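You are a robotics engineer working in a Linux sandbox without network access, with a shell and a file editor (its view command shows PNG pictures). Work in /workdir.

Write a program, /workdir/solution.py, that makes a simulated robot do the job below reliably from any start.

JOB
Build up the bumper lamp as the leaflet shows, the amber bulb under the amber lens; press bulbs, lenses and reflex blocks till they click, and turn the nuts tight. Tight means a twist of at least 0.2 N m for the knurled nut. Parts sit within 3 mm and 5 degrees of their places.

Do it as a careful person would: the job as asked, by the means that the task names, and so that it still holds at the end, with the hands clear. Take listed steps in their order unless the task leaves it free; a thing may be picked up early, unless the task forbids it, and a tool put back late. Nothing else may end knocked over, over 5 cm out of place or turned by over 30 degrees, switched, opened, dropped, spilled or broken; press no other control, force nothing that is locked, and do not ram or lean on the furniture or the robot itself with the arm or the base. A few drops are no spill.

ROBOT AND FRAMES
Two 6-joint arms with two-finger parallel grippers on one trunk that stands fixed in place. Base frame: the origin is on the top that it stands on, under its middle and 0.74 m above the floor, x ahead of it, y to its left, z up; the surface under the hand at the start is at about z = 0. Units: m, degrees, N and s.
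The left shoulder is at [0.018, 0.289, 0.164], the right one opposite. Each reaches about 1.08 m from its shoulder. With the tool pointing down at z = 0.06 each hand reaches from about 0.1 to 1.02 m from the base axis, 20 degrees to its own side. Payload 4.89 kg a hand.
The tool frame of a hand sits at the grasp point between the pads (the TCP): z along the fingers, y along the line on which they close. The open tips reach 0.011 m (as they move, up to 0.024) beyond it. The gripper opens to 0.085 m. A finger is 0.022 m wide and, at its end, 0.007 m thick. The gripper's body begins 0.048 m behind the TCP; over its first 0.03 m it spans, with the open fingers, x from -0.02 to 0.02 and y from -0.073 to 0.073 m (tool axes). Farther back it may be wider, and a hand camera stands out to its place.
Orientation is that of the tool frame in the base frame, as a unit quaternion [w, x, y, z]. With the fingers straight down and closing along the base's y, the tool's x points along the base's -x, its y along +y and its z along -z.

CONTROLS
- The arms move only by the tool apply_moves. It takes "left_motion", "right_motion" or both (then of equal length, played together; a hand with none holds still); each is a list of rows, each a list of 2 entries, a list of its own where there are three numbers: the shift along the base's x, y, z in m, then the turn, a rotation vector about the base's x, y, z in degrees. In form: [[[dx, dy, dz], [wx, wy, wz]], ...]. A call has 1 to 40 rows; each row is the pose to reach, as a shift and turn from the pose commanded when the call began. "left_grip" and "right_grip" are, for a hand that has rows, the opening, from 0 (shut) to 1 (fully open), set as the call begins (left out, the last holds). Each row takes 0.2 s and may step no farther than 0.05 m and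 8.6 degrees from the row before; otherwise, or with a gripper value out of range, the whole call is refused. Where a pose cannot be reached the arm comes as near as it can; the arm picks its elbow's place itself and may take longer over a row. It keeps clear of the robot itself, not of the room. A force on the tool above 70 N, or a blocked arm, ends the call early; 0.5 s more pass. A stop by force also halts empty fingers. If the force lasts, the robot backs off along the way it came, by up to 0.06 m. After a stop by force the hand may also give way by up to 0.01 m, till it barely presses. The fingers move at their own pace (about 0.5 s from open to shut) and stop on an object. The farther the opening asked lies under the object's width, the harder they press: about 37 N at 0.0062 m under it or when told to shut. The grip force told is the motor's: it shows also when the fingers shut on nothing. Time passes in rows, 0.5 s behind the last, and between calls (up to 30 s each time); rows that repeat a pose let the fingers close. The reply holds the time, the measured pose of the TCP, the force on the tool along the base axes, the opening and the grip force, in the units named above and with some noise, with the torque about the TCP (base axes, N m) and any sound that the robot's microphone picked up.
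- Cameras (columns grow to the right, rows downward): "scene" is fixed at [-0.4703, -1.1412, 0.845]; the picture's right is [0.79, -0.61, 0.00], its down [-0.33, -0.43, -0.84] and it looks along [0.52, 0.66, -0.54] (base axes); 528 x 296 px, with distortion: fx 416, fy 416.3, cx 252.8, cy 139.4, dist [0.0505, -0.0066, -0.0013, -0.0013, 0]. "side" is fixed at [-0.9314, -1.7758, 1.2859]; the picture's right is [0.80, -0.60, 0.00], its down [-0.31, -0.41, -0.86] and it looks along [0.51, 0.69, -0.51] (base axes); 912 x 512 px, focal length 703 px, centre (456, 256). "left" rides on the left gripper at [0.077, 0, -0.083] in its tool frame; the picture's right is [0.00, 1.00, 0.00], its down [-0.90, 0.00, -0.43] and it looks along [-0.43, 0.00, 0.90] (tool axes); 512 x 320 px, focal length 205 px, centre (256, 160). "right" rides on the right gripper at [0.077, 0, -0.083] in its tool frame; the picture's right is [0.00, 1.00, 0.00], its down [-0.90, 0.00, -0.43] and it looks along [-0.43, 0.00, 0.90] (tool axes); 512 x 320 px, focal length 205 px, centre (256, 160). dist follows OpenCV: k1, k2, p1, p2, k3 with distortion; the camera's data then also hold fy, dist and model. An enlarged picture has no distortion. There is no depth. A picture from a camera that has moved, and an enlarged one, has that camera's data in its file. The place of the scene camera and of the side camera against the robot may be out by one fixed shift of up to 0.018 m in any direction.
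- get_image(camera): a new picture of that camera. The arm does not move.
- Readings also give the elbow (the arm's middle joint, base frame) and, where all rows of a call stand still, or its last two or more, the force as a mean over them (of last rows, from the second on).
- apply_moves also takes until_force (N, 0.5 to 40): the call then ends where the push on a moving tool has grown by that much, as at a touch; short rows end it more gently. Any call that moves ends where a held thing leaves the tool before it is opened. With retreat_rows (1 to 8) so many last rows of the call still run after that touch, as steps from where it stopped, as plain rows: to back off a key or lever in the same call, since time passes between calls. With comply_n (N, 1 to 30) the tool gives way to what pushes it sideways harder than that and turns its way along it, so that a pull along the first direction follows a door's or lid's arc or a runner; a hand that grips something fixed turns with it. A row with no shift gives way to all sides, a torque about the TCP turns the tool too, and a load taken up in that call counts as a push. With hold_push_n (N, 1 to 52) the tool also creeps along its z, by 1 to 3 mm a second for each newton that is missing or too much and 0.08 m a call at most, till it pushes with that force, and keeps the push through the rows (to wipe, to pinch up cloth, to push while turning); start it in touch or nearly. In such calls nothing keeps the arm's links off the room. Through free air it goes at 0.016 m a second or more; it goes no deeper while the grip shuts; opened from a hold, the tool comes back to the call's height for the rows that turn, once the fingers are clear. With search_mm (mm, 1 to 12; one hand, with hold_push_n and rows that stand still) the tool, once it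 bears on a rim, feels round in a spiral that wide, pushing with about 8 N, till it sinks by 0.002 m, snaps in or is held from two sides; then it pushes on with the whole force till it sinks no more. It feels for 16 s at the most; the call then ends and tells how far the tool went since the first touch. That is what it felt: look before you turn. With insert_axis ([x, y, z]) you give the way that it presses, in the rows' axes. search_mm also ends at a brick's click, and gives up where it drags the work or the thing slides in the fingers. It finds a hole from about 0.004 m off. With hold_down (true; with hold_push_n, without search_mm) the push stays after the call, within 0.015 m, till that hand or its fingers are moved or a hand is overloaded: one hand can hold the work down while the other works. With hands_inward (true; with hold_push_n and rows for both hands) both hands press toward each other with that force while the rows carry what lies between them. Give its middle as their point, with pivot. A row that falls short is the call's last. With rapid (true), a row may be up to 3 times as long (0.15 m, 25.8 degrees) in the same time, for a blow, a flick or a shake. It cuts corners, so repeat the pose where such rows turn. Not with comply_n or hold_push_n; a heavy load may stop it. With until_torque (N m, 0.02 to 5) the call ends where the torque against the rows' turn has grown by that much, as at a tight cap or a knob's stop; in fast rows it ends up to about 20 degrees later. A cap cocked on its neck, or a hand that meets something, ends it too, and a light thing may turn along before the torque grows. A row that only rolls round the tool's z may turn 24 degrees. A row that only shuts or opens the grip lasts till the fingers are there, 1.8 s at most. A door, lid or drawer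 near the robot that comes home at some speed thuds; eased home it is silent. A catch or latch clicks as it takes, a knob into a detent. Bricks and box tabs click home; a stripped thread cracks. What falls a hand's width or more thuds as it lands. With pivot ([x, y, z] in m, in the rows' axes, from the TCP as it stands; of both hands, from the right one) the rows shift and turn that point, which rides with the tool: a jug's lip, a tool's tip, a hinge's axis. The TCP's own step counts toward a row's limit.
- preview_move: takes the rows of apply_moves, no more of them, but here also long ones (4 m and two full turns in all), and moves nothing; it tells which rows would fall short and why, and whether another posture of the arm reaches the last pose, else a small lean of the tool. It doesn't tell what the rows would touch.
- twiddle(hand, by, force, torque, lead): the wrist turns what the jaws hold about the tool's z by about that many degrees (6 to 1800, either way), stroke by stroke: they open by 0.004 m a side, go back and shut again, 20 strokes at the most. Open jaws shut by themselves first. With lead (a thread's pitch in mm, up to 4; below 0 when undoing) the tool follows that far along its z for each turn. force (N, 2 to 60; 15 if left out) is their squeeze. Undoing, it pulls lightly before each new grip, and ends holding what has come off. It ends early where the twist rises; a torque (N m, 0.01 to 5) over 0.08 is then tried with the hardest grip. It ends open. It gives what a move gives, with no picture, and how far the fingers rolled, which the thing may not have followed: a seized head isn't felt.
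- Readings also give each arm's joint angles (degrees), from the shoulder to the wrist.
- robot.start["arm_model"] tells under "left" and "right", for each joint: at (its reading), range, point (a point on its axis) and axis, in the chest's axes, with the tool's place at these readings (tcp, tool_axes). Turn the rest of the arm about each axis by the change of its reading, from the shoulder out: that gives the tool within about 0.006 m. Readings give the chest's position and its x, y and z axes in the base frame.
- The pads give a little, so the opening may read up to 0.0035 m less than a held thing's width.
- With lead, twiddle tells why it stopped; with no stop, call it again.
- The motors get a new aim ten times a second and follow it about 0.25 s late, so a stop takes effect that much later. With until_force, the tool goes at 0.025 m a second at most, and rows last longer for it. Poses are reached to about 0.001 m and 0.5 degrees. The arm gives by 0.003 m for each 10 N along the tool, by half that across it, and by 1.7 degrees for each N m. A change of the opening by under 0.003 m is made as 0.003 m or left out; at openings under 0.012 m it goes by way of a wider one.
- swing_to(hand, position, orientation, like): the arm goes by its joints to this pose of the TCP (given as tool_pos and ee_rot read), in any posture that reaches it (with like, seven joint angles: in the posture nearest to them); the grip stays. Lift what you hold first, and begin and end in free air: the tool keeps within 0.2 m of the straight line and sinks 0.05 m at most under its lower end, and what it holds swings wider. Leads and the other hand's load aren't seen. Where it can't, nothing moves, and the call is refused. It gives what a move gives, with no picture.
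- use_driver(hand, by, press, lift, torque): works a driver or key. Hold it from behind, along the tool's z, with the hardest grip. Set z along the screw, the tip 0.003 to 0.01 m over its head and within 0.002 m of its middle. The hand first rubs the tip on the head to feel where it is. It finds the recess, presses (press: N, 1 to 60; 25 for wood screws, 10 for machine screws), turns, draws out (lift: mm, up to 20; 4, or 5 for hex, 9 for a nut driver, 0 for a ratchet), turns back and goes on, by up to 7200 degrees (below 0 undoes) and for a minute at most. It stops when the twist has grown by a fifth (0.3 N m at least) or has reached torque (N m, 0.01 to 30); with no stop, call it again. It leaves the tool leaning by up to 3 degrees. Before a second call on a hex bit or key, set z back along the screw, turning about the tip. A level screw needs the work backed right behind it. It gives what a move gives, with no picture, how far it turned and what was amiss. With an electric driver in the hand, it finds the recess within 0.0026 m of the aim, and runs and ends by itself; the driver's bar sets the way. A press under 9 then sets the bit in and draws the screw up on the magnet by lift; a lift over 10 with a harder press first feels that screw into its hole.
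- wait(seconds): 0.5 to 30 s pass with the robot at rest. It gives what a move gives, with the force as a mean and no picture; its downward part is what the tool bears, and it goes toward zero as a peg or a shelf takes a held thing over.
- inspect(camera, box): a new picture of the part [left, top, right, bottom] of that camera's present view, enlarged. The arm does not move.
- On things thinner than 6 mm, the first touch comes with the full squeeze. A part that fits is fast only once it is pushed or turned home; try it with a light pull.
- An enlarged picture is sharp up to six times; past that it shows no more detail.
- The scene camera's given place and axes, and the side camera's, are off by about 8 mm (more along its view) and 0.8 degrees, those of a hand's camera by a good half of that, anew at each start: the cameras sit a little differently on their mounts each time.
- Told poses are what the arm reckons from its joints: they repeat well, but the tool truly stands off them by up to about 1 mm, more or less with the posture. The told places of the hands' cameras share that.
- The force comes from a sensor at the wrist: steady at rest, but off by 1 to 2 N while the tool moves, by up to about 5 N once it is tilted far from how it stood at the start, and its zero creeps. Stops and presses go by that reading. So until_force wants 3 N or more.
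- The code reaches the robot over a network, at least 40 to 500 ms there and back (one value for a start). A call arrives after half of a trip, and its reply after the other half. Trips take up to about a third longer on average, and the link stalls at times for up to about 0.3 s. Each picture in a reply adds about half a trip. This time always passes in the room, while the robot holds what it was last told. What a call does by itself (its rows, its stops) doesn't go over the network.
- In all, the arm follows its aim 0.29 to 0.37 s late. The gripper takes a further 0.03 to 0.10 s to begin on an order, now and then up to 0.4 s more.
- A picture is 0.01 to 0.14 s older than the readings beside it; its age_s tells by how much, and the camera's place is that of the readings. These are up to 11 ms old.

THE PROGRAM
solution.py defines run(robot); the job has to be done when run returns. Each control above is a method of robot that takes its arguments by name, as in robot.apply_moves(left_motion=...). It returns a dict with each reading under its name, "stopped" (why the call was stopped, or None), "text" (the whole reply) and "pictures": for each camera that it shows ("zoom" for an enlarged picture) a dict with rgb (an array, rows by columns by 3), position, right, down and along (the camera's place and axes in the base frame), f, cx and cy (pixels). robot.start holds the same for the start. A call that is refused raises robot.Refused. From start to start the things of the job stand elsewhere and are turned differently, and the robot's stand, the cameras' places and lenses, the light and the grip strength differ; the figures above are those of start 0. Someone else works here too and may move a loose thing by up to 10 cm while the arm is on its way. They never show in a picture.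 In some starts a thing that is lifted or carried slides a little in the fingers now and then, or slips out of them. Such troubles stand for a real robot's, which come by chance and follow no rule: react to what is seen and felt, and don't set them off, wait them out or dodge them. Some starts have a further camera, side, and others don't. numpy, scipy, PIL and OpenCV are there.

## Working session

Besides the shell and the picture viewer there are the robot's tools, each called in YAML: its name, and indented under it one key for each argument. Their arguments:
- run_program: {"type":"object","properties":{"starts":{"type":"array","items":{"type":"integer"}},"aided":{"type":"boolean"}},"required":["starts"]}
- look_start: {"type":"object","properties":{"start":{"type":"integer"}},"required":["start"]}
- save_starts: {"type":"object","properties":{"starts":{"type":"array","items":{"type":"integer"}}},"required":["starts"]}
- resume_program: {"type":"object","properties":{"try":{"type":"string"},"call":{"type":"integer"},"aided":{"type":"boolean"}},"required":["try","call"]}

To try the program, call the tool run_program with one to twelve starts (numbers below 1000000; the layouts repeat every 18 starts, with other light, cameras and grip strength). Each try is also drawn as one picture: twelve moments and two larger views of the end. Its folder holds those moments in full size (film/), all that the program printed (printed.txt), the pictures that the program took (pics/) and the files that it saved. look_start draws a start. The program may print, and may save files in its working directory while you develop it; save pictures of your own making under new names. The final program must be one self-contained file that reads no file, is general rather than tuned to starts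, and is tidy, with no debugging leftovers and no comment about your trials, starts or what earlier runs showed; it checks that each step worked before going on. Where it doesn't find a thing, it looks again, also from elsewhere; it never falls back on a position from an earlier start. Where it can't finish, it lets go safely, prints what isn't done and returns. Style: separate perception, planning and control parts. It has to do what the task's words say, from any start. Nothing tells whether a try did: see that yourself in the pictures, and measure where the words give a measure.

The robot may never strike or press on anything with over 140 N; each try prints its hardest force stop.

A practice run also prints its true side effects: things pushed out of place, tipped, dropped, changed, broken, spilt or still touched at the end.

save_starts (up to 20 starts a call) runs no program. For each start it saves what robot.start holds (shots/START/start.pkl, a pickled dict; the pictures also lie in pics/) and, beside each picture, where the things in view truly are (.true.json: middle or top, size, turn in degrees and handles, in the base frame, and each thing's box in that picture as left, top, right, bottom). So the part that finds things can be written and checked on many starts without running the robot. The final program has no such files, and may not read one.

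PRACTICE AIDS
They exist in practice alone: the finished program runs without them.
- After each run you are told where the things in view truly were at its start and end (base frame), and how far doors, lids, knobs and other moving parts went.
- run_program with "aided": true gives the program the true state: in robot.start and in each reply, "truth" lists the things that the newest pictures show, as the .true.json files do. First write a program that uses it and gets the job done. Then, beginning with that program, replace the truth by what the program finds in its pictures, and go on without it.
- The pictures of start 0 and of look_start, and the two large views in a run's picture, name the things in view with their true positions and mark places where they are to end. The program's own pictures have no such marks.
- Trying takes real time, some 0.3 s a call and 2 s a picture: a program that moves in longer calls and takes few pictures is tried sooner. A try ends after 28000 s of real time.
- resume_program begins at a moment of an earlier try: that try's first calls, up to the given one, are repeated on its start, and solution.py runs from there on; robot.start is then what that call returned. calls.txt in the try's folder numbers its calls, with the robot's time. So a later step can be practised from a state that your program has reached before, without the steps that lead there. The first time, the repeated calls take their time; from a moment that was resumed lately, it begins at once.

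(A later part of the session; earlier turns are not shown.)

```bash
cd /workdir; cat src/60_control.py src/65_rig.py src/70_scout.py
```

```text
# ======================================================================================
# Control
# ======================================================================================

ROW_STRIDE, ROW_SWING, ROWS_PER_CALL = 0.045, 8.0, 40
WAITING_JOINTS = np.array([-150.0, -10, 108, 98, 90, 0])


class Arm:
    """One arm with its gripper and camera."""

    def __init__(self, robot, hand, readings):
        self.robot, self.hand, self.readings = robot, hand, readings
        self.chain = Chain(robot.start["arm_model"][hand], robot.start["chest position"])
        self.aim = self.tool
        self.grip, self.housing = self.opening, None
        self.camera_fix, self.focal = np.eye(4), robot.start["pictures"][hand]["f"]
        self.side = self.chain.mirror[1]
        self.waiting_pose = self.chain.tool(WAITING_JOINTS)[0]

    def mirrored(self, x, y, z, yaw, lean):
        """A pose given for the left arm, as this arm takes it."""
        return tool_at([x, self.side * y, z], self.side * yaw, lean)

    @property
    def tool(self):
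        w, x, y, z = self.readings[self.hand + "_ee_rot"]
        return pose(Rotation.from_quat([x, y, z, w]).as_matrix(), self.readings[self.hand + "_tool_pos"])

    @property
    def joints(self):
        return np.delete(np.array(self.readings[self.hand + "_joint angles"], float), 2)

    @property
    def opening(self):
        return self.readings[self.hand + "_opening"]

    @property
    def force(self):
        return np.array(self.readings[self.hand + "_force"])

    def grips(self, width):
        return -0.004 < self.opening - width < 0.003 and self.readings[self.hand + "_finger_force"] > 5

    def read(self, reply):
        self.readings.update(reply)
        self.readings["sounds"] += str(reply.get("heard", "")) + " "
        return reply

    def rows(self, poses):
        steps = np.array([step_between(self.aim, p) for p in poses])
        for k in range(1, len(steps)):
            angle = np.linalg.norm(steps[k, 3:])
            if angle > 90 and steps[k, 3:] @ steps[k - 1, 3:] < 0:
                steps[k, 3:] *= 1 - 360 / angle
        return [[step[:3].tolist(), step[3:].tolist()] for step in steps]

    def play(self, poses, grip=None, **options):
        """Runs one call through the poses. The aim is what the next call's rows start from."""
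        if grip is not None:
            self.grip = grip
            options[self.hand + "_grip"] = float(np.clip(grip / FULL_OPENING, 0, 1))
        reply = self.read(self.robot.apply_moves(**{self.hand + "_motion": self.rows(poses)}, **options))
        if "hold_push_n" in options or "comply_n" in options:
            self.aim = self.tool
        elif reply["stopped"]:
            way = [p for a, b in zip([self.aim] + poses, poses) for p in line_of_poses(a, b, 0.0002, 0.5)]
            self.aim = min(way, key=lambda p: np.dot(gap_between(p, self.tool), [1, 0.0005]))
        else:
            self.aim = poses[-1]
        return reply

    def follow(self, poses, grip=None):
        """Moves through free air."""
        while poses:
            count = 1
            while count < min(len(poses), ROWS_PER_CALL) and gap_between(self.aim, poses[count])[1] < 160:
                count += 1
            reply = self.play(poses[:count], grip)
            poses, grip = poses[count:], None
            if reply["stopped"]:
                raise Trouble(f"the {self.hand} arm was stopped: {reply['stopped']}")
            lag = step_between(self.aim, self.tool)
            if np.linalg.norm(lag[:3]) > 0.006 or np.linalg.norm(lag[3:]) > 3:
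                self.aim = self.tool
                raise Trouble(f"the {self.hand} arm fell short by {np.linalg.norm(lag[:3]):.3f} m")
            self.aim = nudge(self.aim, 0.3 * lag)

    def go(self, target, grip=None, stride=ROW_STRIDE):
        self.follow(line_of_poses(self.aim, target, stride, ROW_SWING), grip)

    def aim_for(self, target):
        """The aim that takes the tool to the target, allowing for how it stands off its aim now."""
        return nudge(self.aim, step_between(self.tool, target))

    def feel(self, target, force, stride):
        """Moves straight to the target, but stops where the push has grown by force. Tells whether it touched."""
        poses = line_of_poses(self.aim, self.aim_for(target), stride, 2)
        return any(self.play(poses[k:k + ROWS_PER_CALL], until_force=force)["stopped"]
                   for k in range(0, len(poses), ROWS_PER_CALL))

        self.play([self.aim], opening)

    def rise(self, height, grip=None):
        self.go(raised(self.aim, height), grip)

    def back_off(self, height):
        """Rises out of a push, under which the tool stood off its aim."""
        self.play(line_of_poses(self.aim, raised(self.aim, height), ROW_STRIDE, ROW_SWING))
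        self.aim = self.tool

    def twiddle(self, **options):
        reply = self.read(self.robot.twiddle(hand=self.hand, **options))
        self.aim, self.grip = self.tool, self.opening
        return reply

    def along(self, way):
        """Tool poses, one a row, that take the arm through the listed joint angles."""
        fine = np.concatenate([np.linspace(a, b, int(np.max(np.abs(b - a)) / 0.5) + 2)[1:]
                               for a, b in zip(way, way[1:])])
        tools, ends = self.chain.tool(fine), {tuple(joints) for joints in way}
        poses, last, last_joints = [], self.aim, way[0]
        for k, tool in enumerate(tools[:-1]):
            far, angle = gap_between(last, tools[k + 1])
            if (far > ROW_STRIDE or angle > ROW_SWING or tuple(fine[k]) in ends
                    or np.max(np.abs(fine[k + 1] - last_joints)) > 10):
                poses.append(tool)
                last, last_joints = tool, fine[k]
        return poses + [tools[-1]]

    def in_reach(self, poses):
        picked = np.unique(np.linspace(0, len(poses) - 1, ROWS_PER_CALL).round().astype(int))
        rows = self.rows(poses)
        reply = self.robot.preview_move(**{self.hand + "_motion": [rows[k] for k in picked]})
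        return "fall short" not in reply["text"]


class Rig:
    """Both arms and the ways to move and look with them. One arm works while the other waits aside."""

    def __init__(self, robot, world):
        self.robot, self.world, self.readings = robot, world, dict(robot.start, sounds="")
        self.arms = [Arm(robot, hand, self.readings) for hand in HANDS]
        self.working = None

    def other(self, arm):
        return self.arms[1 - self.arms.index(arm)]

    def heard(self, sound):
        """How often the microphone has picked up that sound."""
        return self.readings["sounds"].count(sound)

    def space(self, arm, without=(), planned=True):
        """The arm's free space: with the other arm where it is, or where it is planned to wait."""
        other = self.other(arm)
        joints = other.chain.joints(other.waiting_pose)[0] if planned else other.joints
        return Space(arm.chain, other.chain, joints, self.world.boxes(without))

    def drive(self, arm, target, grip=None, load=np.zeros((0, 4)), without=(), onward=()):
        """Takes the tool to a pose by a free way. Near the robot itself, that and the onward poses are previewed."""
        balls = np.r_[hand_balls(arm.opening), hand_balls(arm.opening if grip is None else grip), load]
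        space, goal = self.space(arm, without, False), arm.chain.joints(target)[0]
        way = None if np.isnan(goal[0]) else space.route(arm.joints, goal, balls)
        if way is None:
            raise NoWay(f"no free way for the {arm.hand} arm")
        poses = arm.along(way)
        if space.room([target, *onward], balls)[1].min() < 0.007 and not arm.in_reach(poses + list(onward)):
            raise NoWay(f"the {arm.hand} arm would meet the robot")
        arm.follow(poses, grip)

    def stand_aside(self, arm):
        if gap_between(arm.tool, arm.waiting_pose)[0] > 0.01:
            self.drive(arm, arm.waiting_pose)

    def travel(self, arm, target, **options):
        self.stand_aside(self.other(arm))
        self.working = arm
        self.drive(arm, target, **options)

    def rods(self, arm, joints, other_joints):
        other = self.other(arm)
        groups = [[part[0] if part.ndim == 3 else part for part in a.chain.rods(q)]
                  for a, q in ((arm, joints), (other, other_joints))]
        return [np.concatenate(part) for part in zip(*groups, hand_rods(other.chain.tool(other_joints)[0]), MAST_RODS)]

    def view(self, arm, tool):
        """What the arm's camera would see from a tool pose."""
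        other = self.other(arm)
        rods = self.rods(arm, arm.chain.joints(tool)[0], other.chain.joints(other.waiting_pose)[0])
        return View(tool @ CAMERA_MOUNT @ arm.camera_fix, arm.focal, tool, arm.opening, rods)

    def viewpoints(self, arm, points, distance, directions, without=()):
        """Those poses for (yaw, pitch) directions that the arm can take and that show the points."""
        tools = [viewpoint(np.mean(points, axis=0), distance, *direction) for direction in directions]
        things, robot = self.space(arm).room(tools, hand_balls(FULL_OPENING))
        for tool, fine in zip(tools, (things > 0.015) & (robot > 0.005)):
            if fine and self.view(arm, tool).shows(points, self.world.others(*without)).mean() > 0.85:
                yield tool

    def picture(self, arm, around=None):
        """A picture from the arm's camera; enlarged to the points, if any are given."""
        if around is None:
            data = self.robot.get_image(camera=arm.hand)["pictures"][arm.hand]
        else:
            view = View(arm.tool @ CAMERA_MOUNT @ arm.camera_fix, arm.focal, arm.tool, arm.opening, None)
            pixels = view.project(around).clip(0, WIDE_SIZE)
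            low, high = pixels.min(axis=0), pixels.max(axis=0)
            size = WIDE_SIZE * np.clip(np.max((high - low) / WIDE_SIZE), 1 / 6, 0.99)
            low = np.clip((low + high - size) / 2, 0, WIDE_SIZE - size)
            box = np.r_[low, low + size].round().astype(int).tolist()
            data = self.robot.inspect(camera=arm.hand, box=box)["pictures"]["zoom"]
        rods = self.rods(arm, arm.joints, self.other(arm).joints)
        return Picture(data, arm.camera_fix, arm.hand, arm.tool, arm.opening, rods)


SURVEY_POSES = (((0.36, 0.14, 0.34, 0, 30), (0.42, 0.16, 0.34, 0, -3), (0.42, 0.56, 0.34, 0, -3),
                 (0.36, 0.62, 0.34, 0, 30), (0.22, 0.82, 0.33, 70, 22)),
                ((0.3, -0.05, 0.34, -30, 28), (0.36, 0.36, 0.34, -20, 15), (0.36, 0.76, 0.33, -30, 20),
                 (0.08, 0.8, 0.3, 80, 25)))
HOUSING_VIEWS = ((0, 0), (0, 32), (55, 22), (-55, 22), (90, 35), (-90, 35), (0, -20), (30, 30), (-30, 30),
                 (120, 25), (-120, 25))
ALL_ROUND = [(yaw, pitch) for pitch in (22, 8, 35) for yaw in (0, 35, -35, 70, -70, 110, -110, 150, -150)]


PLAIN_FACE = 0.008


def views_unlike(sight):
    """The directions to look from, those that differ most from a line of sight first."""
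    def likeness(direction):
        other = turn(Z, direction[0])[:3, :3] @ turn(Y, -direction[1])[:3, :3] @ -Z
        return angle_between(other, sight) < 25

    return sorted(ALL_ROUND, key=likeness)


class Scout:
    """Looks about with the hands' cameras and keeps the world up to date."""

    def __init__(self, rig):
        self.rig, self.world = rig, rig.world

    def wide_pictures(self, poses):
        pictures = []
        for arm in sorted(self.rig.arms, key=lambda arm: -gap_between(arm.tool, arm.waiting_pose)[0]):
            for values in poses:
                try:
                    self.rig.travel(arm, arm.mirrored(*values))
                except Trouble:
                    continue
                pictures.append(self.rig.picture(arm))
        return pictures

    def explore(self):
        """Finds the housing and the leaflet, calibrates the cameras, then finds all the rest."""
        world, pictures = self.world, []
        for poses in SURVEY_POSES:
            pictures += self.wide_pictures(poses)
            survey = Survey(pictures, world.bench())
            fits = [survey.find(kind, []) for kind in (HOUSING, LEAFLET)]
            if all(fit and fit.score > 0.4 for fit in fits):
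                break
        else:
            raise Trouble("the housing or the leaflet was not found")
        world.housing = Thing(HOUSING, fits[0].pose)
        world.things = [world.housing, Thing(LEAFLET, fits[1].pose)]
        world.unexplored = world.unexplored[1:] + [(world.housing.pose @ shift(0, -0.4, 0), np.array([1.2, 0.08, 0.11]))]
        for arm in self.rig.arms[::-1]:
            self.calibrate(arm)
        for picture in pictures:
            picture.pose = picture.told @ self.rig.arms[HANDS.index(picture.hand)].camera_fix
        survey = Survey(pictures, world.bench())
        world.things = [world.housing]
        for kind in (LEAFLET, BEZEL) + PROPS:
            self.add_large(survey, kind)
        self.identify(survey)
        world.unexplored = []

    def add_large(self, survey, kind):
        fit = survey.find(kind, self.world.things, [0.004, 0.004, 0.004, 2, 6, 5] if kind is BEZEL else ON_BENCH)
        note(kind.name, fit and (round(fit.score, 2), to_step(fit.pose)))
        if fit and fit.score > 0.3:
            self.world.things.append(Thing(kind, fit.pose))

    def calibrate(self, arm):
        housing, pictures = self.world.housing, []
        points = carry(housing.pose, rectangle(0.11, 0.045, 0.03))
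        for tool in self.rig.viewpoints(arm, points, 0.24, HOUSING_VIEWS, [housing]):
            self.rig.travel(arm, tool)
            pictures.append(self.rig.picture(arm, carry(housing.pose, corners([0.125, 0.055, 0.015], 0.02 * Z))))
            if len(pictures) >= 6:
                fix, at, agreeing = camera_fix(pictures, housing.pose)
                note("calibration", arm.hand, to_step(fix), to_step(at), agreeing)
                keep("calibration", pictures)
                if agreeing >= 5:
                    arm.camera_fix, arm.housing, housing.pose = fix, at, at
                    for picture in pictures:
                        picture.pose = picture.told @ fix
                    self.world.bay_colours = strip_colours(pictures, at)
                    note(self.world.bay_colours)
                    return
        raise Trouble(f"the {arm.hand} camera could not be calibrated")

    def go_and_see(self, points, distance, directions=ALL_ROUND, without=(), arms=None):
        """Takes a camera to where it shows the points. Returns its arm, or None if neither can."""
        middle = np.mean(points, axis=0)
        for arm in arms or sorted(self.rig.arms, key=lambda arm: np.linalg.norm(arm.tool[:2, 3] - middle[:2])):
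            for tool in itertools.islice(self.rig.viewpoints(arm, points, distance, directions, without), 3):
                try:
                    self.rig.travel(arm, tool)
                    return arm
                except Trouble:
                    continue
        return None

    def identify(self, survey, centre=None):
        """Looks closely at the survey's spots, or at those round a centre, until no part is missing."""
        world, visited, arm = self.world, [], self.rig.working
        if BEZEL in world.missing():
            self.add_large(survey, BEZEL)
        while set(world.missing()) - {BEZEL}:
            spots = [spot for spot in survey.spots(world.things)
                     if all(np.linalg.norm(spot - other) > 0.015 for other in visited)
                     and (centre is None or np.linalg.norm(spot - centre) < 0.3)][:len(world.missing()) + 4]
            if not spots:
                return
            spot = next((spot for spot in spots if arm and self.sees_well(arm, spot)), None)
            if spot is None:
                spot = spots[0]
                arm = self.go_and_see(spot + ring(0.02, 0, 8), 0.32)
            visited.append(spot)
            found = arm and self.part_at(arm, spot)
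            if found and (found[0] < 0.65 or found[2].seen < 0.8):
                sight = found[1].at - self.rig.view(arm, arm.tool).eye
                arm = self.go_and_see(found[1].corners(0.005), 0.25, views_unlike(sight))
                found = (arm and self.part_at(arm, found[1].at)) or found
            if found and found[0] > 0.4:
                world.add(found[1])

    def part_at(self, arm, spot):
        picture = self.rig.picture(arm, spot + corners([0.048, 0.048, 0.015]))
        found = recognise(picture, spot, self.world.small_kinds(), self.world.things, self.world.bench())
        note("spot", spot, [(round(s, 2), t.kind.name, round(f.seen, 2)) for s, t, f in found])
        keep("spot", [picture], spot=spot, known=[(t.kind.name, t.pose) for t in self.world.things])
        return found[0] if found and found[0][0] > 0.3 else None

    def sees_well(self, arm, spot):
        view = self.rig.view(arm, arm.tool)
        return (angle_between(view.eye - spot, Z) < 42
                and view.shows(spot + ring(0.04, 0.01, 8), self.world.things).mean() > 0.9)

    def find_again(self, thing):
        """Looks for a part that is not where it was thought to be: near there first, then everywhere."""
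        world, pictures = self.world, []
        centre, sight = thing.at * [1, 1, 0], -Z
        world.things.remove(thing)
        for _ in range(3):
            arm = self.go_and_see(centre + ring(0.03, 0.02, 8), 0.36, views_unlike(sight) if pictures else ALL_ROUND)
            if arm:
                pictures.append(self.rig.picture(arm))
                keep("wide", pictures[-1:])
                sight = centre - pictures[-1].eye
                self.identify(Survey(pictures, world.bench()), centre)
            if not world.missing():
                return
        self.search_bench()

    def search_bench(self):
        pictures = []
        for poses in SURVEY_POSES:
            pictures += self.wide_pictures(poses)
            self.identify(Survey(pictures, self.world.bench()))
            if not self.world.missing():
                return

    def find_top(self, thing):
        """Tells a part's top from its bottom by the pattern on it, and turns its pose to match."""
        views = []
        for end in (1, -1):
            facing = end * thing.pose[:3, 2]
            yaw = np.degrees(np.arctan2(-facing[1], -facing[0]))
            if facing[2] > -0.5:
                views.append((end, ALL_ROUND if facing[2] > 0.5 else
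                              [(yaw + side, pitch) for side in (0, 25, -25, 45, -45) for pitch in (45, 35)]))
        for end, directions in views:
            arm = self.go_and_see(face_points(thing, end, 0.008).reshape(-1, 3), 0.2, directions, [thing])
            if arm is None:
                continue
            picture = self.rig.picture(arm, thing.corners(0.012))
            self.refit(thing, picture)
            strength = ripple(picture, thing, end)
            note("ripple", thing.kind.name, end, strength)
            keep("end", [picture], kind=thing.kind.name, at=thing.pose, e=end)
            if (strength > PLAIN_FACE) != (end > 0):
                thing.pose = thing.pose @ turn(Y, 180)
            thing.top_known = True
            return

    def refit(self, thing, picture):
        """Takes the pose of a loose part from a new picture."""
        others = self.world.others(thing)
        fit = settled_fit(thing.kind, thing.pose, [picture], others)
        if fit.score < 0.65:
            poses = [nudge(thing.pose, np.r_[0, 0, 0, yaw * Z]) for yaw in range(-15, 16, 5)]
            starts = scan_edges(thing.kind.shape, poses, level_grid(0.01, 0.0015), [picture], [picture.open_pixels()], 2)
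            fit = best_fit([fit] + [settled_fit(thing.kind, at, [picture], others) for at in starts])
        keep("refit", [picture], kind=thing.kind.name, at=fit.pose, start=thing.pose, known=[(t.kind.name, t.pose) for t in others])
        note("refit", thing.kind.name, fit.score, fit.seen, step_between(thing.pose, fit.pose))
        if fit.score < 0.5:
            raise Lost(thing, "is not where it was")
        thing.pose = fit.pose

    def check_seat(self, arm, thing, seat):
        """Makes sure by a picture that the part stands in its seat."""
        thing.pose = home = min(seat.poses(arm.housing), key=lambda home: gap_between(home, thing.pose)[1])
        picture = self.rig.picture(arm, thing.corners(0.012))
        others = [other for other in self.world.others(thing) if other.fitted or other.kind is HOUSING]
        fit = fit_edges(thing.kind.shape, home, [picture], [0.002, 0.002, 0.003, 3, 3, 3], 3 * MM, others)
        keep("seated", [picture], kind=thing.kind.name, at=fit.pose, start=home, known=[(t.kind.name, t.pose) for t in others])
        note("seated", fit.score, fit.seen, step_between(home, fit.pose))
```

```bash
cd /workdir; cat src/80_work.py src/90_job.py exp/common.py exp/full.py build.py
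```

```text
FIRM_SQUEEZE = 0.0065
NUT_TORQUE, THREAD_PITCH = 0.32, 1.0


class Worker:
    """Takes parts, carries them and makes them fast."""

    def __init__(self, rig, scout):
        self.rig, self.world, self.scout, self.planner = rig, rig.world, scout, Planner(rig)
        self.held = None  # the arm, the thing and the grasp

    def bring(self, seat, by_bench=False):
        """Brings a part of the seat's kind into the seat, by way of the bench where it has to be taken anew."""
        for _ in range(10):
            thing, legs = self.choose(seat, by_bench)
            for leg in legs[:12]:
                try:
                    note("leg", thing.kind.name, leg.arm.hand, leg.final, leg.cost, leg.grasp.tool, leg.place)
                    if (self.held or self.take(thing, leg)) and self.deliver(leg, seat):
                        return thing
                    break
                except NoWay as trouble:
                    note(trouble)
                    if self.held:
                        by_bench = True
                        break
            else:
                raise Trouble(f"no way was found to bring the {thing.kind.name} to its seat")
        raise Trouble(f"the {seat.kind.name} did not get to its seat")

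    def choose(self, seat, by_bench):
        """The part that is easiest to bring, and the ways to begin."""
        if self.held:
            arm, thing, grasp = self.held
            return thing, self.planner.legs(thing, seat, (arm, grasp), by_bench)
        options = []
        for thing in sorted(self.world.loose(seat.kind), key=lambda t: np.linalg.norm(t.at - self.world.housing.at)):
            if thing.kind.pattern and not thing.top_known:
                self.scout.find_top(thing)
            options.append((thing, self.planner.legs(thing, seat)))
            if options[-1][1] and options[-1][1][0].final:
                return options[-1]
        return min(options, key=lambda option: option[1][0].cost if option[1] else np.inf)

    def take(self, thing, leg):
        """Looks at the part from just above it and grips it. False if it lies otherwise than planned for."""
        arm, planned = leg.arm, thing.pose @ leg.grasp.tool
        opening = min(FULL_OPENING, leg.grasp.width + 2 * FINGER_PLAY)
        self.rig.travel(arm, raised(planned, HOVER), grip=opening, onward=[planned])
        self.scout.refit(thing, self.rig.picture(arm, thing.corners(0.01)))
        grasp = min(grasps_for(thing), key=lambda g: np.dot(gap_between(thing.pose @ g.tool, planned), [1, 0.001]))
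        target = thing.pose @ grasp.tool
        far, angle = gap_between(target, planned)
        if far > 0.004 or angle > 6:
            return False
        arm.go(arm.aim_for(raised(target, 0.035)))
        touched = arm.feel(target, 6, 0.005)
        note("down", touched, step_between(target, arm.tool))
        if touched and arm.tool[2, 3] > target[2, 3] + 0.003:
            arm.rise(HOVER)
            raise Lost(thing, "could not be reached: the fingers met something")
        arm.set_grip(max(0.0, grasp.width - FIRM_SQUEEZE))
        note("shut", arm.opening, grasp.width)
        if not arm.grips(grasp.width):
            arm.set_grip(opening)
            arm.rise(HOVER)
            raise Lost(thing, "was not gripped as planned")
        self.held = arm, thing, Grasp(grasp.tool, grasp.width)
        arm.rise(HOVER)
        return True

    def check_hold(self):
        """Keeps track of the held part, and tells if it is no longer between the pads."""
        arm, thing, grasp = self.held
        thing.pose = arm.tool @ inverse(grasp.tool)
        if not arm.grips(grasp.width):
            self.held, thing.top_known = None, False
            arm.set_grip(min(FULL_OPENING, grasp.width + 2 * FINGER_PLAY))
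            arm.rise(HOVER)
            raise Lost(thing, "slipped out of the fingers")

    def deliver(self, leg, seat):
        """Carries the held part to the leg's place and leaves it there. True once it is in its seat."""
        arm, thing, grasp = self.held
        place, height = leg.place, HOVER
        if leg.final:
            place = arm.housing @ inverse(self.world.housing.pose) @ place
            height = seat.poses(arm.housing)[0][2, 3] + FITTINGS[thing.kind].hover * MM - place[2, 3]
        self.rig.travel(arm, raised(place @ grasp.tool, height), load=load_balls(thing.kind, grasp), without=[thing])
        if leg.final:
            return self.insert(place, height)
        self.look_in_hand()
        self.set_down(place)
        return False

    def look_in_hand(self):
        """Measures how the part sits between the pads."""
        self.check_hold()
        arm, thing, grasp = self.held
        picture = self.rig.picture(arm, thing.corners(0.01))
        fit = held_fit(thing.kind, thing.pose, picture)
        keep("held", [picture], kind=thing.kind.name, at=fit.pose, start=thing.pose, housing=arm.housing)
        note("in hand", fit.score, fit.seen, inverse(arm.tool) @ fit.pose @ grasp.tool)
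        if fit.score > 0.5:
            thing.pose, grasp.tool = fit.pose, inverse(fit.pose) @ arm.tool

    def set_down(self, place):
        arm, thing, grasp = self.held
        target = place @ grasp.tool
        arm.go(arm.aim_for(raised(target, 0.04)))
        touched = arm.feel(raised(target, 0.008), 4, 0.005) or arm.feel(raised(target, -0.004), 4, 0.002)
        note("set down", touched, step_between(target, arm.tool))
        self.check_hold()
        if arm.tool[2, 3] > target[2, 3] + 0.006:
            self.world.unexplored.append((place, np.full(3, 0.03)))
            arm.rise(HOVER)
            raise Trouble("something lies where the part was to be set down")
        self.let_go(place, 2 * FINGER_PLAY)

    def let_go(self, place, play):
        arm, thing, grasp = self.held
        self.held, thing.pose = None, place
        arm.set_grip(min(FULL_OPENING, grasp.width + play))
        arm.rise(HOVER)

    def insert(self, place, hover):
        """Lowers the held part into its seat; where it catches, looks again and then feels for the way in."""
        arm, thing, grasp = self.held
        fitting = FITTINGS[thing.kind]
        entry = hover - (fitting.hover - fitting.entry) * MM
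        for attempt in range(4):
            self.look_in_hand()
            target = place @ grasp.tool
            if not self.planner.fits_there(arm, thing, place, grasp):
                return False

            def is_in():
                return arm.tool[2, 3] < target[2, 3] + 0.003

            arm.go(arm.aim_for(raised(target, hover)))
            caught = hover - entry > 0.02 and arm.feel(raised(target, entry), fitting.push, 0.005)
            if not caught:
                arm.go(arm.aim_for(raised(target, entry)))
                note("entry", step_between(target, arm.tool))
                for _ in range(2):
                    if not is_in():
                        arm.feel(raised(target, -0.002), fitting.push, 0.001)
                        note("pushed", step_between(target, arm.tool), arm.force)
                if attempt and not is_in():
                    arm.play([arm.aim] * 2, hold_push_n=fitting.push + 2, search_mm=3, insert_axis=[0, 0, -1])
                    note("searched", step_between(target, arm.tool))
            note("inserted", caught, step_between(target, arm.tool))
            self.check_hold()
            if is_in():
                if thing.kind is not NUT:
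                    self.let_go(thing.pose, 0.008)
                return True
            arm.back_off(target[2, 3] + hover - arm.tool[2, 3])
        raise Trouble(f"the {thing.kind.name} would not go into its seat")

    def fasten(self, thing, seat):
        """Makes a part that was brought to its seat fast there, and makes sure of it."""
        if thing.kind is NUT:
            self.screw_down()
        if FITTINGS[thing.kind].clicks:
            self.press(thing, seat)
        else:
            self.scout.check_seat(self.rig.working, thing, seat)
        thing.fitted = True

    def screw_down(self):
        """Turns the held nut down its stud till it is tight."""
        (arm, thing, _), self.held = self.held, None
        rolled, tight = 0.0, False
        while not tight and rolled < 4000:
            reply = arm.twiddle(by=900, force=15, torque=NUT_TORQUE, lead=THREAD_PITCH)
            note("twiddle", reply["stopped"], reply["fingers rolled"], arm.tool)
            rolled += max(300.0, abs(reply["fingers rolled"]))
            tight = "torque asked for" in str(reply["stopped"])
        arm.rise(HOVER)
        if not tight:
            raise Lost(thing, "did not come tight")

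    def press(self, thing, seat):
        """Presses on the part's top with the shut fingertips, harder and harder, till it clicks."""
        snaps = self.rig.heard("snap")
        thing.pose = seat.poses(self.world.housing.pose)[0]
        grasps = [grasp for closing in ring(1, 0, 8)[:4] for grasp in both_ways(thing.kind.half[2] * Z, -Z, closing, 0.0)]
        arm, tool = self.reach(self.planner.top_touches(thing, grasps), 0.0)
        self.scout.check_seat(arm, thing, seat)
        arm.go(arm.aim_for(raised(tool, 0.014)))
        arm.feel(raised(tool, -0.004), 4, 0.0015)
        note("touch", step_between(tool, arm.tool))
        if -0.003 < arm.tool[2, 3] - tool[2, 3] < 0.0045:
            for force in (25, 40):
                if self.rig.heard("snap") == snaps:
                    arm.feel(raised(tool, -0.02), force, 0.001)
                    note("press", force, step_between(tool, arm.tool), self.rig.heard("snap") - snaps)
            if self.rig.heard("snap") == snaps:
                arm.play([arm.aim] * 15, hold_push_n=52)
                note("press", 52, step_between(tool, arm.tool), self.rig.heard("snap") - snaps)
        arm.back_off(HOVER)
        if self.rig.heard("snap") == snaps:
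            raise Lost(thing, "did not click")

    def reach(self, touches, grip):
        """Takes an arm to above the first of the tool poses that it can get to."""
        for arm, tool in touches:
            tool = arm.housing @ inverse(self.world.housing.pose) @ tool
            try:
                self.rig.travel(arm, raised(tool, 0.04), grip=grip)
                return arm, tool
            except NoWay:
                continue
        raise Trouble("the seat cannot be reached from above")


# ======================================================================================
# The job
# ======================================================================================

def seats_in_order(bay_colours):
    """The leaflet's steps: reflectors, bulbs, lenses, reflex blocks, bezel, nuts."""
    bays = list(zip(BAYS, bay_colours))
    return ([Seat(REFLECTOR, x) for x in BAYS]
            + [Seat(AMBER_BULB if colour == "amber" else CLEAR_BULB, x) for x, colour in bays]
            + [Seat(LENSES[colour], x) for x, colour in bays]
            + [Seat(BLOCK, x) for x in END_BAYS] + [Seat(BEZEL, 0)] + [Seat(NUT, x) for x in STUDS])


class Job:
    def __init__(self, rig):
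        self.rig, self.world, self.scout = rig, rig.world, Scout(rig)
        self.worker = Worker(rig, self.scout)

    def fill(self, seat):
        """Fits a part into the seat, mending what goes wrong on the way."""
        lost, by_bench = None, False
        for _ in range(7):
            try:
                if self.worker.held:
                    self.worker.check_hold()
                if lost:
                    lost, thing = None, lost
                    self.scout.find_again(thing)
                if not self.world.loose(seat.kind):
                    self.scout.search_bench()
                if not self.world.loose(seat.kind):
                    raise Trouble(f"no {seat.kind.name} was found")
                return self.worker.fasten(self.worker.bring(seat, by_bench), seat)
            except Trouble as trouble:
                print(f"While fitting the {seat.kind.name}: {trouble}.")
                note("TROUBLE", trouble)
                lost = trouble.thing if isinstance(trouble, Lost) else None
                by_bench = "would not go" in str(trouble)
        raise Trouble(f"the {seat.kind.name} could not be fitted")
import pickle, time, os
KEPT=[]
T0=time.time()
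def dump(obj,name):
    pickle.dump(obj,open(name,'wb'))
def pd(p):
    d=dict(p.__dict__)
    return {k:d[k] for k in('rgb','told','pose','f','centre','hand','tool','opening','rods','size')}
def keep(name,pictures,**extra):
    for p in pictures: KEPT.append(dict(pd(p),name=name,call=CALLS[0],truth=TRUTH[0],**extra))
LOG=open('log.txt','w'); REPLIES=open('replies.txt','w')
CALLS=[0]; TRUTH=[None]
def _fmt(x):
    if isinstance(x,np.ndarray):
        if x.shape==(4,4): x=to_step(x)
        if x.shape==(6,): return '['+' '.join('%.1f'%v for v in x*[1e3,1e3,1e3,1,1,1])+']'
        return '['+' '.join('%.4g'%v for v in x.ravel())+']'
    if isinstance(x,(tuple,list)): return '('+' '.join(_fmt(v) for v in x)+')'
    if isinstance(x,(float,np.floating)): return '%.4g'%x
    return str(x)
def note(*a):
    LOG.write('%4.0f #%d '%(time.time()-T0,CALLS[0])+' '.join(_fmt(x) for x in a)+'\n'); LOG.flush()
class Spy:
    def __init__(self,robot,start=None):
        self._r=robot; self.start=start or robot.start; self.Refused=robot.Refused; self.last=None
    def __getattr__(self,name):
        f=getattr(self._r,name)
        def g(**k):
            CALLS[0]+=1
            REPLIES.write('#%d %s %s\n'%(CALLS[0],name,{a:(len(b) if a.endswith('motion') else b) for a,b in k.items()}))
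            r=f(**k)
            if r.get('truth'): TRUTH[0]=r['truth']
            if name not in('inspect','get_image'): REPLIES.write('   '+r['text'].replace('\n',' | ')+'\n')
            REPLIES.flush(); return r
        return g
KINDS={k.name:k for k in list(KIT)+[BEZEL,HOUSING,LEAFLET]+list(PROPS)}
def save_state(rig,tag=None):
    st=rig.robot.start
    dump(dict(call=CALLS[0],things=[dict(t.__dict__,kind=t.kind.name) for t in rig.world.things],
      arms=[{k:getattr(a,k) for k in('camera_fix','housing','aim','grip')} for a in rig.arms],
      colours=rig.world.bay_colours,readings={k:v for k,v in rig.readings.items() if k not in('pictures','truth')},
      start={'arm_model':st['arm_model'],'chest position':st['chest position'],'pictures':{h:{'f':st['pictures'][h]['f']} for h in HANDS}}),'state_%d.pkl'%CALLS[0])
    note('STATE',tag)
def load_state(robot,path):
    s=pickle.load(open(path,'rb')); CALLS[0]=s['call']
    start={**s['readings'],**{k:v for k,v in robot.start.items() if k!='pictures'},**s['start']}
    world=World(); world.unexplored=[]; world.bay_colours=s.get('colours',['white','red','amber'])
    world.things=[Thing(**dict(t,kind=KINDS[t['kind']])) for t in s['things']]; world.housing=world.things[0]
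    rig=Rig(Spy(robot,start),world)
    for a,d in zip(rig.arms,s['arms']): a.__dict__.update(d)
    return rig
def begin(robot):
    world=World(); rig=Rig(Spy(robot),world)
    for arm in rig.arms:
        t=arm.tool.copy(); t[2,3]=max(t[2,3],0.35); arm.go(t)
    return rig
def carry_on(rig):
    job=Job(rig); w=rig.world
    for seat in seats_in_order(w.bay_colours)[sum(t.fitted for t in w.things):]:
        note('=====',seat.kind.name,seat.x); job.fill(seat); save_state(rig)
    note('DONE',rig.readings['sounds'].split())
def run(robot):
    try:
        rig=begin(robot); Scout(rig).explore(); save_state(rig); carry_on(rig)
    except Trouble as e: note('GAVE UP',e); print('GAVE UP',e)
    finally: dump(KEPT,'kept.pkl')
import sys,glob
# usage: build.py [extra files...]   (extra files are appended; they may redefine run)
src=sorted(glob.glob('/workdir/src/*.py'))
txt=''.join(open(f).read() for f in src)
open('/workdir/lib.py','w').write(txt)
if len(sys.argv)>1 and sys.argv[1]=='lib': sys.exit()
for f in sys.argv[1:]: txt+='\n\n'+open(f).read()
open('/workdir/solution.py','w').write(txt)
compile(txt,'solution.py','exec')
```

```bash
cd /workdir; cat tmp/dev.py tmp/rep.py tmp/showk.py tmp/plantest.py tmp/truth.py; ls runs/020_start0 runs/020_start1; tail -40 runs/020_start0/log.txt | cut -c1-220
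```

```text
import sys,pickle,glob,time; sys.path[:0]=['/workdir','/workdir/tmp']
from lib import *
import lib
from mont import mont
np.set_printoptions(precision=2,suppress=True,linewidth=200)
U=np.array([1e3,1e3,1e3,1,1,1])
def pic(d,fix=None):
    t=d['told']
    p=Picture(dict(rgb=d['rgb'],right=t[:3,0],down=t[:3,1],along=t[:3,2],position=t[:3,3],f=d['f'],cx=d['centre'][0]+.5,cy=d['centre'][1]+.5),np.eye(4),d['hand'],d['tool'],d['opening'],d['rods'])
    p.pose=d['pose'] if fix is None else p.told@fix
    p.name=d.get('name'); p.extra=d
    return p
def load(f,fix=None): return [pic(d,None if fix is None else fix[d['hand']]) for d in pickle.load(open(f,'rb'))]
def draw(p,items,scale=1,gain=1,count=200,text=None,others=()):
    im=np.clip(p.rgb[:,:,::-1]*float(gain),0,255).astype(np.uint8)
    if scale!=1: im=cv2.resize(im,None,fx=scale,fy=scale,interpolation=cv2.INTER_CUBIC)
    im=np.ascontiguousarray(im)
    for sh,at in items:
        pts,n,t=edge_points(sh,at,p,count); pts=pts[p.shows(pts,others)]
        for u in p.project(pts): cv2.circle(im,tuple((((u+.5)*scale-.5)*16).round().astype(int).tolist()),12,(0,255,0),-1,cv2.LINE_AA,4)
    if text: cv2.putText(im,text,(3,14),0,0.5,(0,255,255),1)
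    return im
import sys,re,glob
t=open(glob.glob('/workdir/runs/%s*/replies.txt'%sys.argv[1])[0]).read()
lo,hi=int(sys.argv[2]),int(sys.argv[3])
for b in re.split(r'(?m)^(?=#\d+ )',t):
    if not b: continue
    n=int(b[1:].split()[0])
    if lo<=n<=hi:
        head,_,rest=b.partition('\n'); hand='left' if 'left' in head else 'right'
        keep=[x.strip() for x in rest.split(' | ') if not re.match(r'\s*(left_|right_|chest|(left|right) joints allow)',x) or re.match(r'\s*%s_(tool_pos|force|opening|ft_t)'%hand,x)]
        print(head,' '.join(keep).replace(hand+'_',''))
from dev import *
K={k.name:k for k in list(KIT)+[BEZEL]}
run=sys.argv[1]; P=load(glob.glob('/workdir/runs/%s*/kept.pkl'%run)[0]); names=sys.argv[2].split(',') if len(sys.argv)>2 else None
P=[p for p in P if not names or names==['all'] or p.name in names]
if len(sys.argv)>3: P=P[int(sys.argv[3]):int(sys.argv[4])]
ims=[]
for p in P:
    items=[(K[p.extra['kind']].shape,p.extra['at'])] if 'kind' in p.extra else []
    if p.name=='seat': items.append((HOUSING.shape,p.extra['housing']))
    ims.append(draw(p,items,gain=1.25,count=110,text='%s #%s'%(p.name,p.extra.get('call'))))
mont(ims,3 if len(ims)<10 else 4,scale=1 if len(ims)<10 else 0.9)
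from dev import *
W=pickle.load(open('worlds.pkl','rb'))
N={'chrome reflector':REFLECTOR,'clear bulb':CLEAR_BULB,'amber bulb':AMBER_BULB,'knurled nut':NUT,'red reflex block':BLOCK,'red lamp lens':LENSES['red'],'amber lamp lens':LENSES['amber'],'white lamp lens':LENSES['white'],'lamp bezel':BEZEL,'leaflet':LEAFLET,**{k.name:k for k in PROPS}}
class R: pass
def make(s,seed=0):
    rng=np.random.default_rng(seed+s*10)
    h,T=W[s]; w=World(); w.unexplored=[]; w.housing=Thing(HOUSING,h); w.things=[w.housing]
    for t in T:
        k=N.get(t['name'])
        if k is None: continue
        c=np.array(t['centre']); 
        if k in(CLEAR_BULB,AMBER_BULB): at=shift(c[0],c[1],0)@turn(Z,rng.uniform(0,360))@k.rests[rng.integers(2)]
        elif k in LENSES.values(): at=shift(c[0],c[1],0)@turn(Z,t['yaw']+180*(seed%2))@k.rests[1]
        elif k is LEAFLET or k in PROPS: at=shift(c[0],c[1],0)@turn(Z,t['yaw'])
        elif k is BEZEL: at=shift(c)@turn(Z,t['yaw'])@turn(X,t['tilt'])
        else: at=shift(c[0],c[1],0)@turn(Z,t['yaw'])@k.rests[0]
        w.things.append(Thing(k,at))
    r=R(); r.start=pickle.load(open('/workdir/shots/%d/start.pkl'%(s%18),'rb'))
    return Rig(r,w)
def seats(w,k,x):
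    z={REFLECTOR:25+10.25,BLOCK:38,NUT:41.7+8+13,BEZEL:36}.get(k,25+k.half[2]/MM)
    out=[]
    for yaw in (range(0,360,30) if k is NUT else (0,180)):
        for short in ((1.5,3.5,5.5) if 'bulb' in k.name else (0,)):
            out.append((w.housing.pose@shift(x*MM,0,(z+short)*MM)@turn(Z,yaw),short*0.3))
    return out
if __name__=='__main__':
  for s in ([int(a) for a in sys.argv[2:]] or W):
    rig=make(s,int(sys.argv[1])); w=rig.world; pl=Planner(rig); t0=time.time(); line=[]
    jobs=[(REFLECTOR,x) for x in BAYS]+[(CLEAR_BULB,0),(CLEAR_BULB,-64),(AMBER_BULB,64)]+[(LENSES[c],x) for c,x in zip(('white','red','amber'),BAYS)]+[(BLOCK,x) for x in END_BAYS]+[(BEZEL,0)]+[(NUT,x) for x in STUDS]
    for k,x in jobs:
        t=[t for t in w.things if t.kind is k and not t.fitted][0]; txt=k.name[:7]+':'
        for n in range(4):
            try: leg=pl.legs(t,seats(w,k,x))[0]
            except IndexError: txt+='FAIL(%.2f,%.2f)'%tuple(t.at[:2]); t.pose=seats(w,k,x)[0][0]; break
            l1=angle_between((t.pose@leg.grasp.tool)[:3,2],-Z); l2=angle_between((leg.place@leg.grasp.tool)[:3,2],-Z)
            txt+='%s%.0f/%.0f(%.0f)'%(leg.arm.hand[0].upper(),l1,l2,leg.cost)
            t.pose=leg.place
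            if leg.final: t.pose=seats(w,k,x)[0][0]; break
        t.fitted=True; line.append(txt)
    print(s,'%.0fs'%(time.time()-t0),' '.join(line),flush=True)
import json,pickle,numpy as np
def truth(s):
    th={}
    for c in ['scene','side','left','right']:
        try: t=json.load(open(f'/workdir/shots/{s}/pics/000_{c}.true.json'))
        except: continue
        for x in t['things']:
            th[(x['name'],tuple(x['centre']))]=x
    return sorted(th.values(),key=lambda x:x['name'])
if __name__=='__main__':
  import matplotlib
runs/020_start0:
calls.txt
film
film.png
kept.pkl
log.txt
pics
printed.txt
replies.txt
solution.py
state_115.pkl
state_131.pkl
state_151.pkl
state_171.pkl
state_208.pkl
state_266.pkl
state_315.pkl
state_353.pkl
state_379.pkl
state_413.pkl
state_429.pkl
state_456.pkl
state_83.pkl
state_98.pkl

runs/020_start1:
calls.txt
film
film.png
kept.pkl
log.txt
pics
printed.txt
replies.txt
solution.py
state_102.pkl
state_118.pkl
state_156.pkl
state_176.pkl
state_215.pkl
state_237.pkl
state_84.pkl
1026 #524 the right arm would meet the robot
1026 #524 leg nut right True 12.9 [-0.0 0.0 20.0 173.9 -46.6 0.0] [250.0 -0.4 55.8 -0.0 0.2 119.9]
1027 #525 the right arm would meet the robot
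1027 #525 leg nut right True 12.9 [0.0 -0.0 20.0 173.9 -46.6 -0.0] [250.0 -0.4 55.8 -0.0 0.2 119.9]
1027 #526 the right arm would meet the robot
1027 #526 leg nut right True 12.9 [0.0 0.0 20.0 0.0 180.0 0.0] [250.0 -0.4 55.8 -0.1 -0.0 -90.1]
1027 #527 the right arm would meet the robot
1027 #527 leg nut right True 12.9 [-0.0 0.0 20.0 0.0 180.0 -0.0] [250.0 -0.4 55.8 -0.1 -0.0 -90.1]
1028 #528 the right arm would meet the robot
1028 #528 leg nut right True 12.9 [0.0 0.0 20.0 155.9 90.0 -0.0] [250.0 -0.4 55.8 -0.1 0.1 29.9]
1028 #529 the right arm would meet the robot
1028 #529 leg nut right True 12.9 [-0.0 -0.0 20.0 155.9 90.0 0.0] [250.0 -0.4 55.8 -0.1 0.1 29.9]
1028 #530 the right arm would meet the robot
1028 #530 TROUBLE no way was found to bring the nut to its seat
1030 #530 leg nut right True 12.9 [0.0 0.0 20.0 90.0 -155.9 -0.0] [250.0 -0.4 55.8 -0.1 -0.1 -150.1]
1031 #531 the right arm would meet the robot
1031 #531 leg nut right True 12.9 [-0.0 -0.0 20.0 90.0 -155.9 -0.0] [250.0 -0.4 55.8 -0.1 -0.1 -150.1]
1032 #532 the right arm would meet the robot
1032 #532 leg nut right True 12.9 [0.0 0.0 20.0 127.3 -127.3 -0.0] [250.0 -0.4 55.8 0.1 0.2 179.9]
1032 #533 the right arm would meet the robot
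1032 #533 leg nut right True 12.9 [-0.0 -0.0 20.0 127.3 -127.3 -0.0] [250.0 -0.4 55.8 0.1 0.2 179.9]
1032 #534 the right arm would meet the robot
1032 #534 leg nut right True 12.9 [0.0 0.0 20.0 46.6 -173.9 -0.0] [250.0 -0.4 55.8 -0.1 -0.1 -120.1]
1033 #535 the right arm would meet the robot
1033 #535 leg nut right True 12.9 [-0.0 -0.0 20.0 46.6 -173.9 -0.0] [250.0 -0.4 55.8 -0.1 -0.1 -120.1]
1033 #536 the right arm would meet the robot
1033 #536 leg nut right True 12.9 [-0.0 0.0 20.0 173.9 -46.6 0.0] [250.0 -0.4 55.8 -0.0 0.2 119.9]
1033 #537 the right arm would meet the robot
1033 #537 leg nut right True 12.9 [0.0 -0.0 20.0 173.9 -46.6 -0.0] [250.0 -0.4 55.8 -0.0 0.2 119.9]
1033 #538 the right arm would meet the robot
1033 #538 leg nut right True 12.9 [0.0 0.0 20.0 0.0 180.0 0.0] [250.0 -0.4 55.8 -0.1 -0.0 -90.1]
1034 #539 the right arm would meet the robot
1034 #539 leg nut right True 12.9 [-0.0 0.0 20.0 0.0 180.0 -0.0] [250.0 -0.4 55.8 -0.1 -0.0 -90.1]
1034 #540 the right arm would meet the robot
1034 #540 leg nut right True 12.9 [0.0 0.0 20.0 155.9 90.0 -0.0] [250.0 -0.4 55.8 -0.1 0.1 29.9]
1034 #541 the right arm would meet the robot
1034 #541 leg nut right True 12.9 [-0.0 -0.0 20.0 155.9 90.0 0.0] [250.0 -0.4 55.8 -0.1 0.1 29.9]
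1035 #542 the right arm would meet the robot
1035 #542 TROUBLE no way was found to bring the nut to its seat
1035 #542 GAVE UP the nut could not be fitted
```

```bash
cd /workdir; grep -n "#45[4-9] \|#46[0-2] " runs/020_start0/log.txt | cut -c1-200 | head -20; grep -A1 "^#457 \|^#458 \|^#459 " runs/020_start0/replies.txt | cut -c1-1500; echo; tail -30 runs/020_start1/log.txt | cut -c1-200; echo; tail -30 runs/020_start2/log.txt | cut -c1-200
```

```text
249: 978 #454 twiddle the twist at the wrist rose to the torque asked for 330 [250.0 -300.1 71.3 122.2 130.6 -1.8]
250: 979 #456 seated 0.4933 1 [0.4 0.8 1.5 0.0 0.4 -0.1]
251: 979 #456 STATE None
252: 979 #456 ===== nut 150
253: 981 #456 leg nut right True 12.9 [0.0 0.0 20.0 90.0 -155.9 -0.0] [250.0 -0.4 55.8 -0.1 -0.1 -150.1]
254: 992 #459 the right arm would meet the robot
255: 992 #459 leg nut right True 12.9 [-0.0 -0.0 20.0 90.0 -155.9 -0.0] [250.0 -0.4 55.8 -0.1 -0.1 -150.1]
256: 992 #460 the right arm would meet the robot
257: 992 #460 leg nut right True 12.9 [0.0 0.0 20.0 127.3 -127.3 -0.0] [250.0 -0.4 55.8 0.1 0.2 179.9]
258: 992 #461 the right arm would meet the robot
259: 992 #461 leg nut right True 12.9 [-0.0 -0.0 20.0 127.3 -127.3 -0.0] [250.0 -0.4 55.8 0.1 0.2 179.9]
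260: 993 #462 the right arm would meet the robot
261: 993 #462 leg nut right True 12.9 [0.0 0.0 20.0 46.6 -173.9 -0.0] [250.0 -0.4 55.8 -0.1 -0.1 -120.1]
#457 apply_moves {'left_motion': 22}
   time_s: 1248.7 | left_tool_pos: [0.5048, 0.2892, 0.5083] | left_ee_rot: [0.076, -0.576, 0.803, 0.136] | left_force: [-1.9, -1.4, 0.1] | left_ft_torque: [0.2, -0.23, -0.12] | left_opening: 0.0381 | left_finger_force: 0.0 | left_joint angles: [8.7, 2.9, 0.0, 63.2, 61.2, 107.3, 80.7] | left_elbow: [0.0799, 0.4099, 0.5889] | right_tool_pos: [-0.2318, -0.7436, 0.286] | right_ee_rot: [-0.001, 0.966, 0.258, 0.0] | right_force: [-0.1, -0.2, 0.2] | right_ft_torque: [0.01, 0.01, 0.0] | right_opening: 0.0661 | right_finger_force: 0.1 | right_joint angles: [-149.9, -9.9, 0.0, 107.9, 97.9, 90.1, 0.3] | right_elbow: [0.1269, -0.389, 0.5828] | left joints allow a turn about the tool's z of: [250.0, -90.0] | chest position: [0.0001, -0.0002, 0.164] | chest axes: [[1.0, 0.0001, 0.0], [-0.0001, 1.0, 0.0], [0.0, 0.0, 1.0]]
#458 apply_moves {'left_motion': 29}
   time_s: 1255.5 | left_tool_pos: [-0.2319, 0.7434, 0.2857] | left_ee_rot: [0.0, 0.966, -0.259, 0.0] | left_force: [-0.5, -1.0, 0.0] | left_ft_torque: [0.14, -0.05, 0.01] | left_opening: 0.0381 | left_finger_force: 0.1 | left_joint angles: [-150.0, -10.0, 0.0, 108.0, 98.0, 90.0, 0.0] | left_elbow: [0.127, 0.3888, 0.5831] | right_tool_pos: [-0.2317, -0.7438, 0.286] | right_ee_rot: [-0.001, 0.966, 0.258, 0.0] | right_force: [0.0, -0.4, 0.6] | right_ft_torque: [0.04, 0.02, 0.0] | right_opening: 0.0661 | right_finger_force: 0.0 | right_joint angles: [-149.8, -9.9, 0.0, 107.9, 97.9, 90.1, 0.3] | right_elbow: [0.1269, -0.389, 0.5828] | left joints allow a turn about the tool's z of: [170.0, -170.0] | chest position: [0.0001, -0.0002, 0.164] | chest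 axes: [[1.0, 0.0001, 0.0], [-0.0001, 1.0, 0.0], [0.0, 0.0, 1.0]]
#459 preview_move {'right_motion': 30}
   right hand would fall short: row 30 (row 30: the arm would meet the robot's body; short by 0.006 m and 0.0 degrees; no clear posture reaches the last pose from here; it does with the tool turned by [-8.0, -13.0, 0.0] degrees about the base axes)

 410 #207 pushed [-0.2 0.1 -0.2 0.3 -0.0 0.0] [1 3.8 6.2]
 410 #207 inserted False [-0.2 0.1 -0.2 0.3 -0.0 0.0]
 416 #211 seated 0.6968 0.8 [-1.0 -0.6 2.2 -0.2 0.8 -0.6]
 419 #213 touch [0.6 -0.4 0.7 0.3 0.2 0.1]
 423 #214 press 25 [-0.0 -0.9 -0.5 0.2 0.1 0.1] 1
 424 #215 STATE None
 424 #215 ===== amber bulb 64
 424 #215 leg amber bulb left True 3.415 [-14.3 -3.8 25.0 -18.8 144.0 5.9] [250.6 214.2 50.5 0.1 0.2 89.9]
 427 #217 refit amber bulb 0.8093 0.9083 [0.6 -1.2 -3.3 -3.7 -0.4 -1.3]
 427 #217 leg amber bulb left True 9.436 [-15.3 -4.3 23.8 -19.0 138.9 6.9] [250.6 214.2 50.5 0.1 0.2 89.9]
 429 #219 refit amber bulb 0.809 0.9125 [-0.1 0.0 0.2 0.2 -0.0 0.0]
 431 #221 down True [-0.3 0.0 1.6 -0.2 -0.1 -0.1]
 433 #222 shut 0.0191 0.02
 440 #225 in hand 0.6298 0.55 [-0.2 -0.8 -0.8 -0.0 0.0 -0.0]
 443 #227 entry [-0.1 0.1 11.3 0.0 -0.1 0.2]
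 446 #228 pushed [0.5 -0.7 0.1 0.3 0.1 0.2] [0.3 1.3 6.8]
 446 #228 inserted False [0.5 -0.7 0.1 0.3 0.1 0.2]
 456 #233 seated 0.7971 0.6542 [-1.4 0.0 -2.1 -0.9 1.2 0.5]
 458 #235 touch [-0.2 -0.3 0.8 0.2 0.1 0.3]
 461 #236 press 25 [0.6 -0.3 -0.5 0.2 0.1 0.2] 1
 463 #237 STATE None
 463 #237 ===== white lens -64
 471 #237 TROUBLE no way was found to bring the white lens to its seat
 477 #237 TROUBLE no way was found to bring the white lens to its seat
 483 #237 TROUBLE no way was found to bring the white lens to its seat
 488 #237 TROUBLE no way was found to bring the white lens to its seat
 494 #237 TROUBLE no way was found to bring the white lens to its seat
 499 #237 TROUBLE no way was found to bring the white lens to its seat
 504 #237 TROUBLE no way was found to bring the white lens to its seat
 504 #237 GAVE UP the white lens could not be fitted

 376 #203 ===== amber bulb 64
 377 #203 leg amber bulb left False 13.42 [-17.7 -4.9 7.5 -12.1 89.4 12.1] [420.0 460.0 10.0 -86.0 47.5 70.3]
 380 #205 refit amber bulb 0.8061 0.9292 [-1.3 -2.2 -2.6 -3.0 2.3 -1.6]
 382 #207 down False [-0.1 -0.2 -0.9 0.0 -0.1 0.0]
 383 #208 shut 0.0192 0.02
 391 #212 in hand 0.7973 0.6083 [-1.1 0.2 -2.0 -0.2 0.0 0.1]
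 395 #215 set down True [0.8 0.2 -1.7 -0.3 0.1 -0.2]
 397 #217 leg amber bulb left True 3.349 [-14.2 -3.9 25.0 -19.4 143.9 6.1] [249.1 314.8 51.0 0.1 0.1 90.2]
 399 #219 refit amber bulb 0.8172 0.9125 [1.0 -2.6 -3.3 -3.1 -1.3 -0.0]
 399 #219 leg amber bulb left True 8.885 [-15.3 -4.3 23.8 -19.2 138.9 7.0] [249.1 314.8 51.0 0.1 0.1 90.2]
 401 #221 refit amber bulb 0.7955 0.9167 [-0.3 -0.1 0.2 -0.7 -0.1 -0.0]
 402 #223 down True [-0.3 -0.1 1.5 0.1 0.1 -0.2]
 403 #224 shut 0.0192 0.02
 410 #227 in hand 0.6674 0.5625 [-0.4 -0.3 1.1 -1.3 -0.0 -1.6]
 412 #229 entry [0.6 0.6 12.0 -0.1 -0.3 -0.4]
 415 #230 pushed [0.4 -0.9 -0.9 0.3 0.3 0.2] [0.7 1.2 4]
 415 #230 inserted False [0.4 -0.9 -0.9 0.3 0.3 0.2]
 423 #235 seated 0.8855 0.625 [-1.6 -2.0 -4.6 1.3 -0.9 0.2]
 426 #237 touch [0.7 0.2 0.2 -0.1 -0.2 -0.2]
 430 #238 press 25 [0.3 -0.2 -0.9 0.2 0.1 -0.2] 1
 430 #239 STATE None
 430 #239 ===== white lens -64
 437 #239 TROUBLE no way was found to bring the white lens to its seat
 444 #239 TROUBLE no way was found to bring the white lens to its seat
 450 #239 TROUBLE no way was found to bring the white lens to its seat
 456 #239 TROUBLE no way was found to bring the white lens to its seat
 462 #239 TROUBLE no way was found to bring the white lens to its seat
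 471 #239 TROUBLE no way was found to bring the white lens to its seat
 477 #239 TROUBLE no way was found to bring the white lens to its seat
 477 #239 GAVE UP the white lens could not be fitted
```

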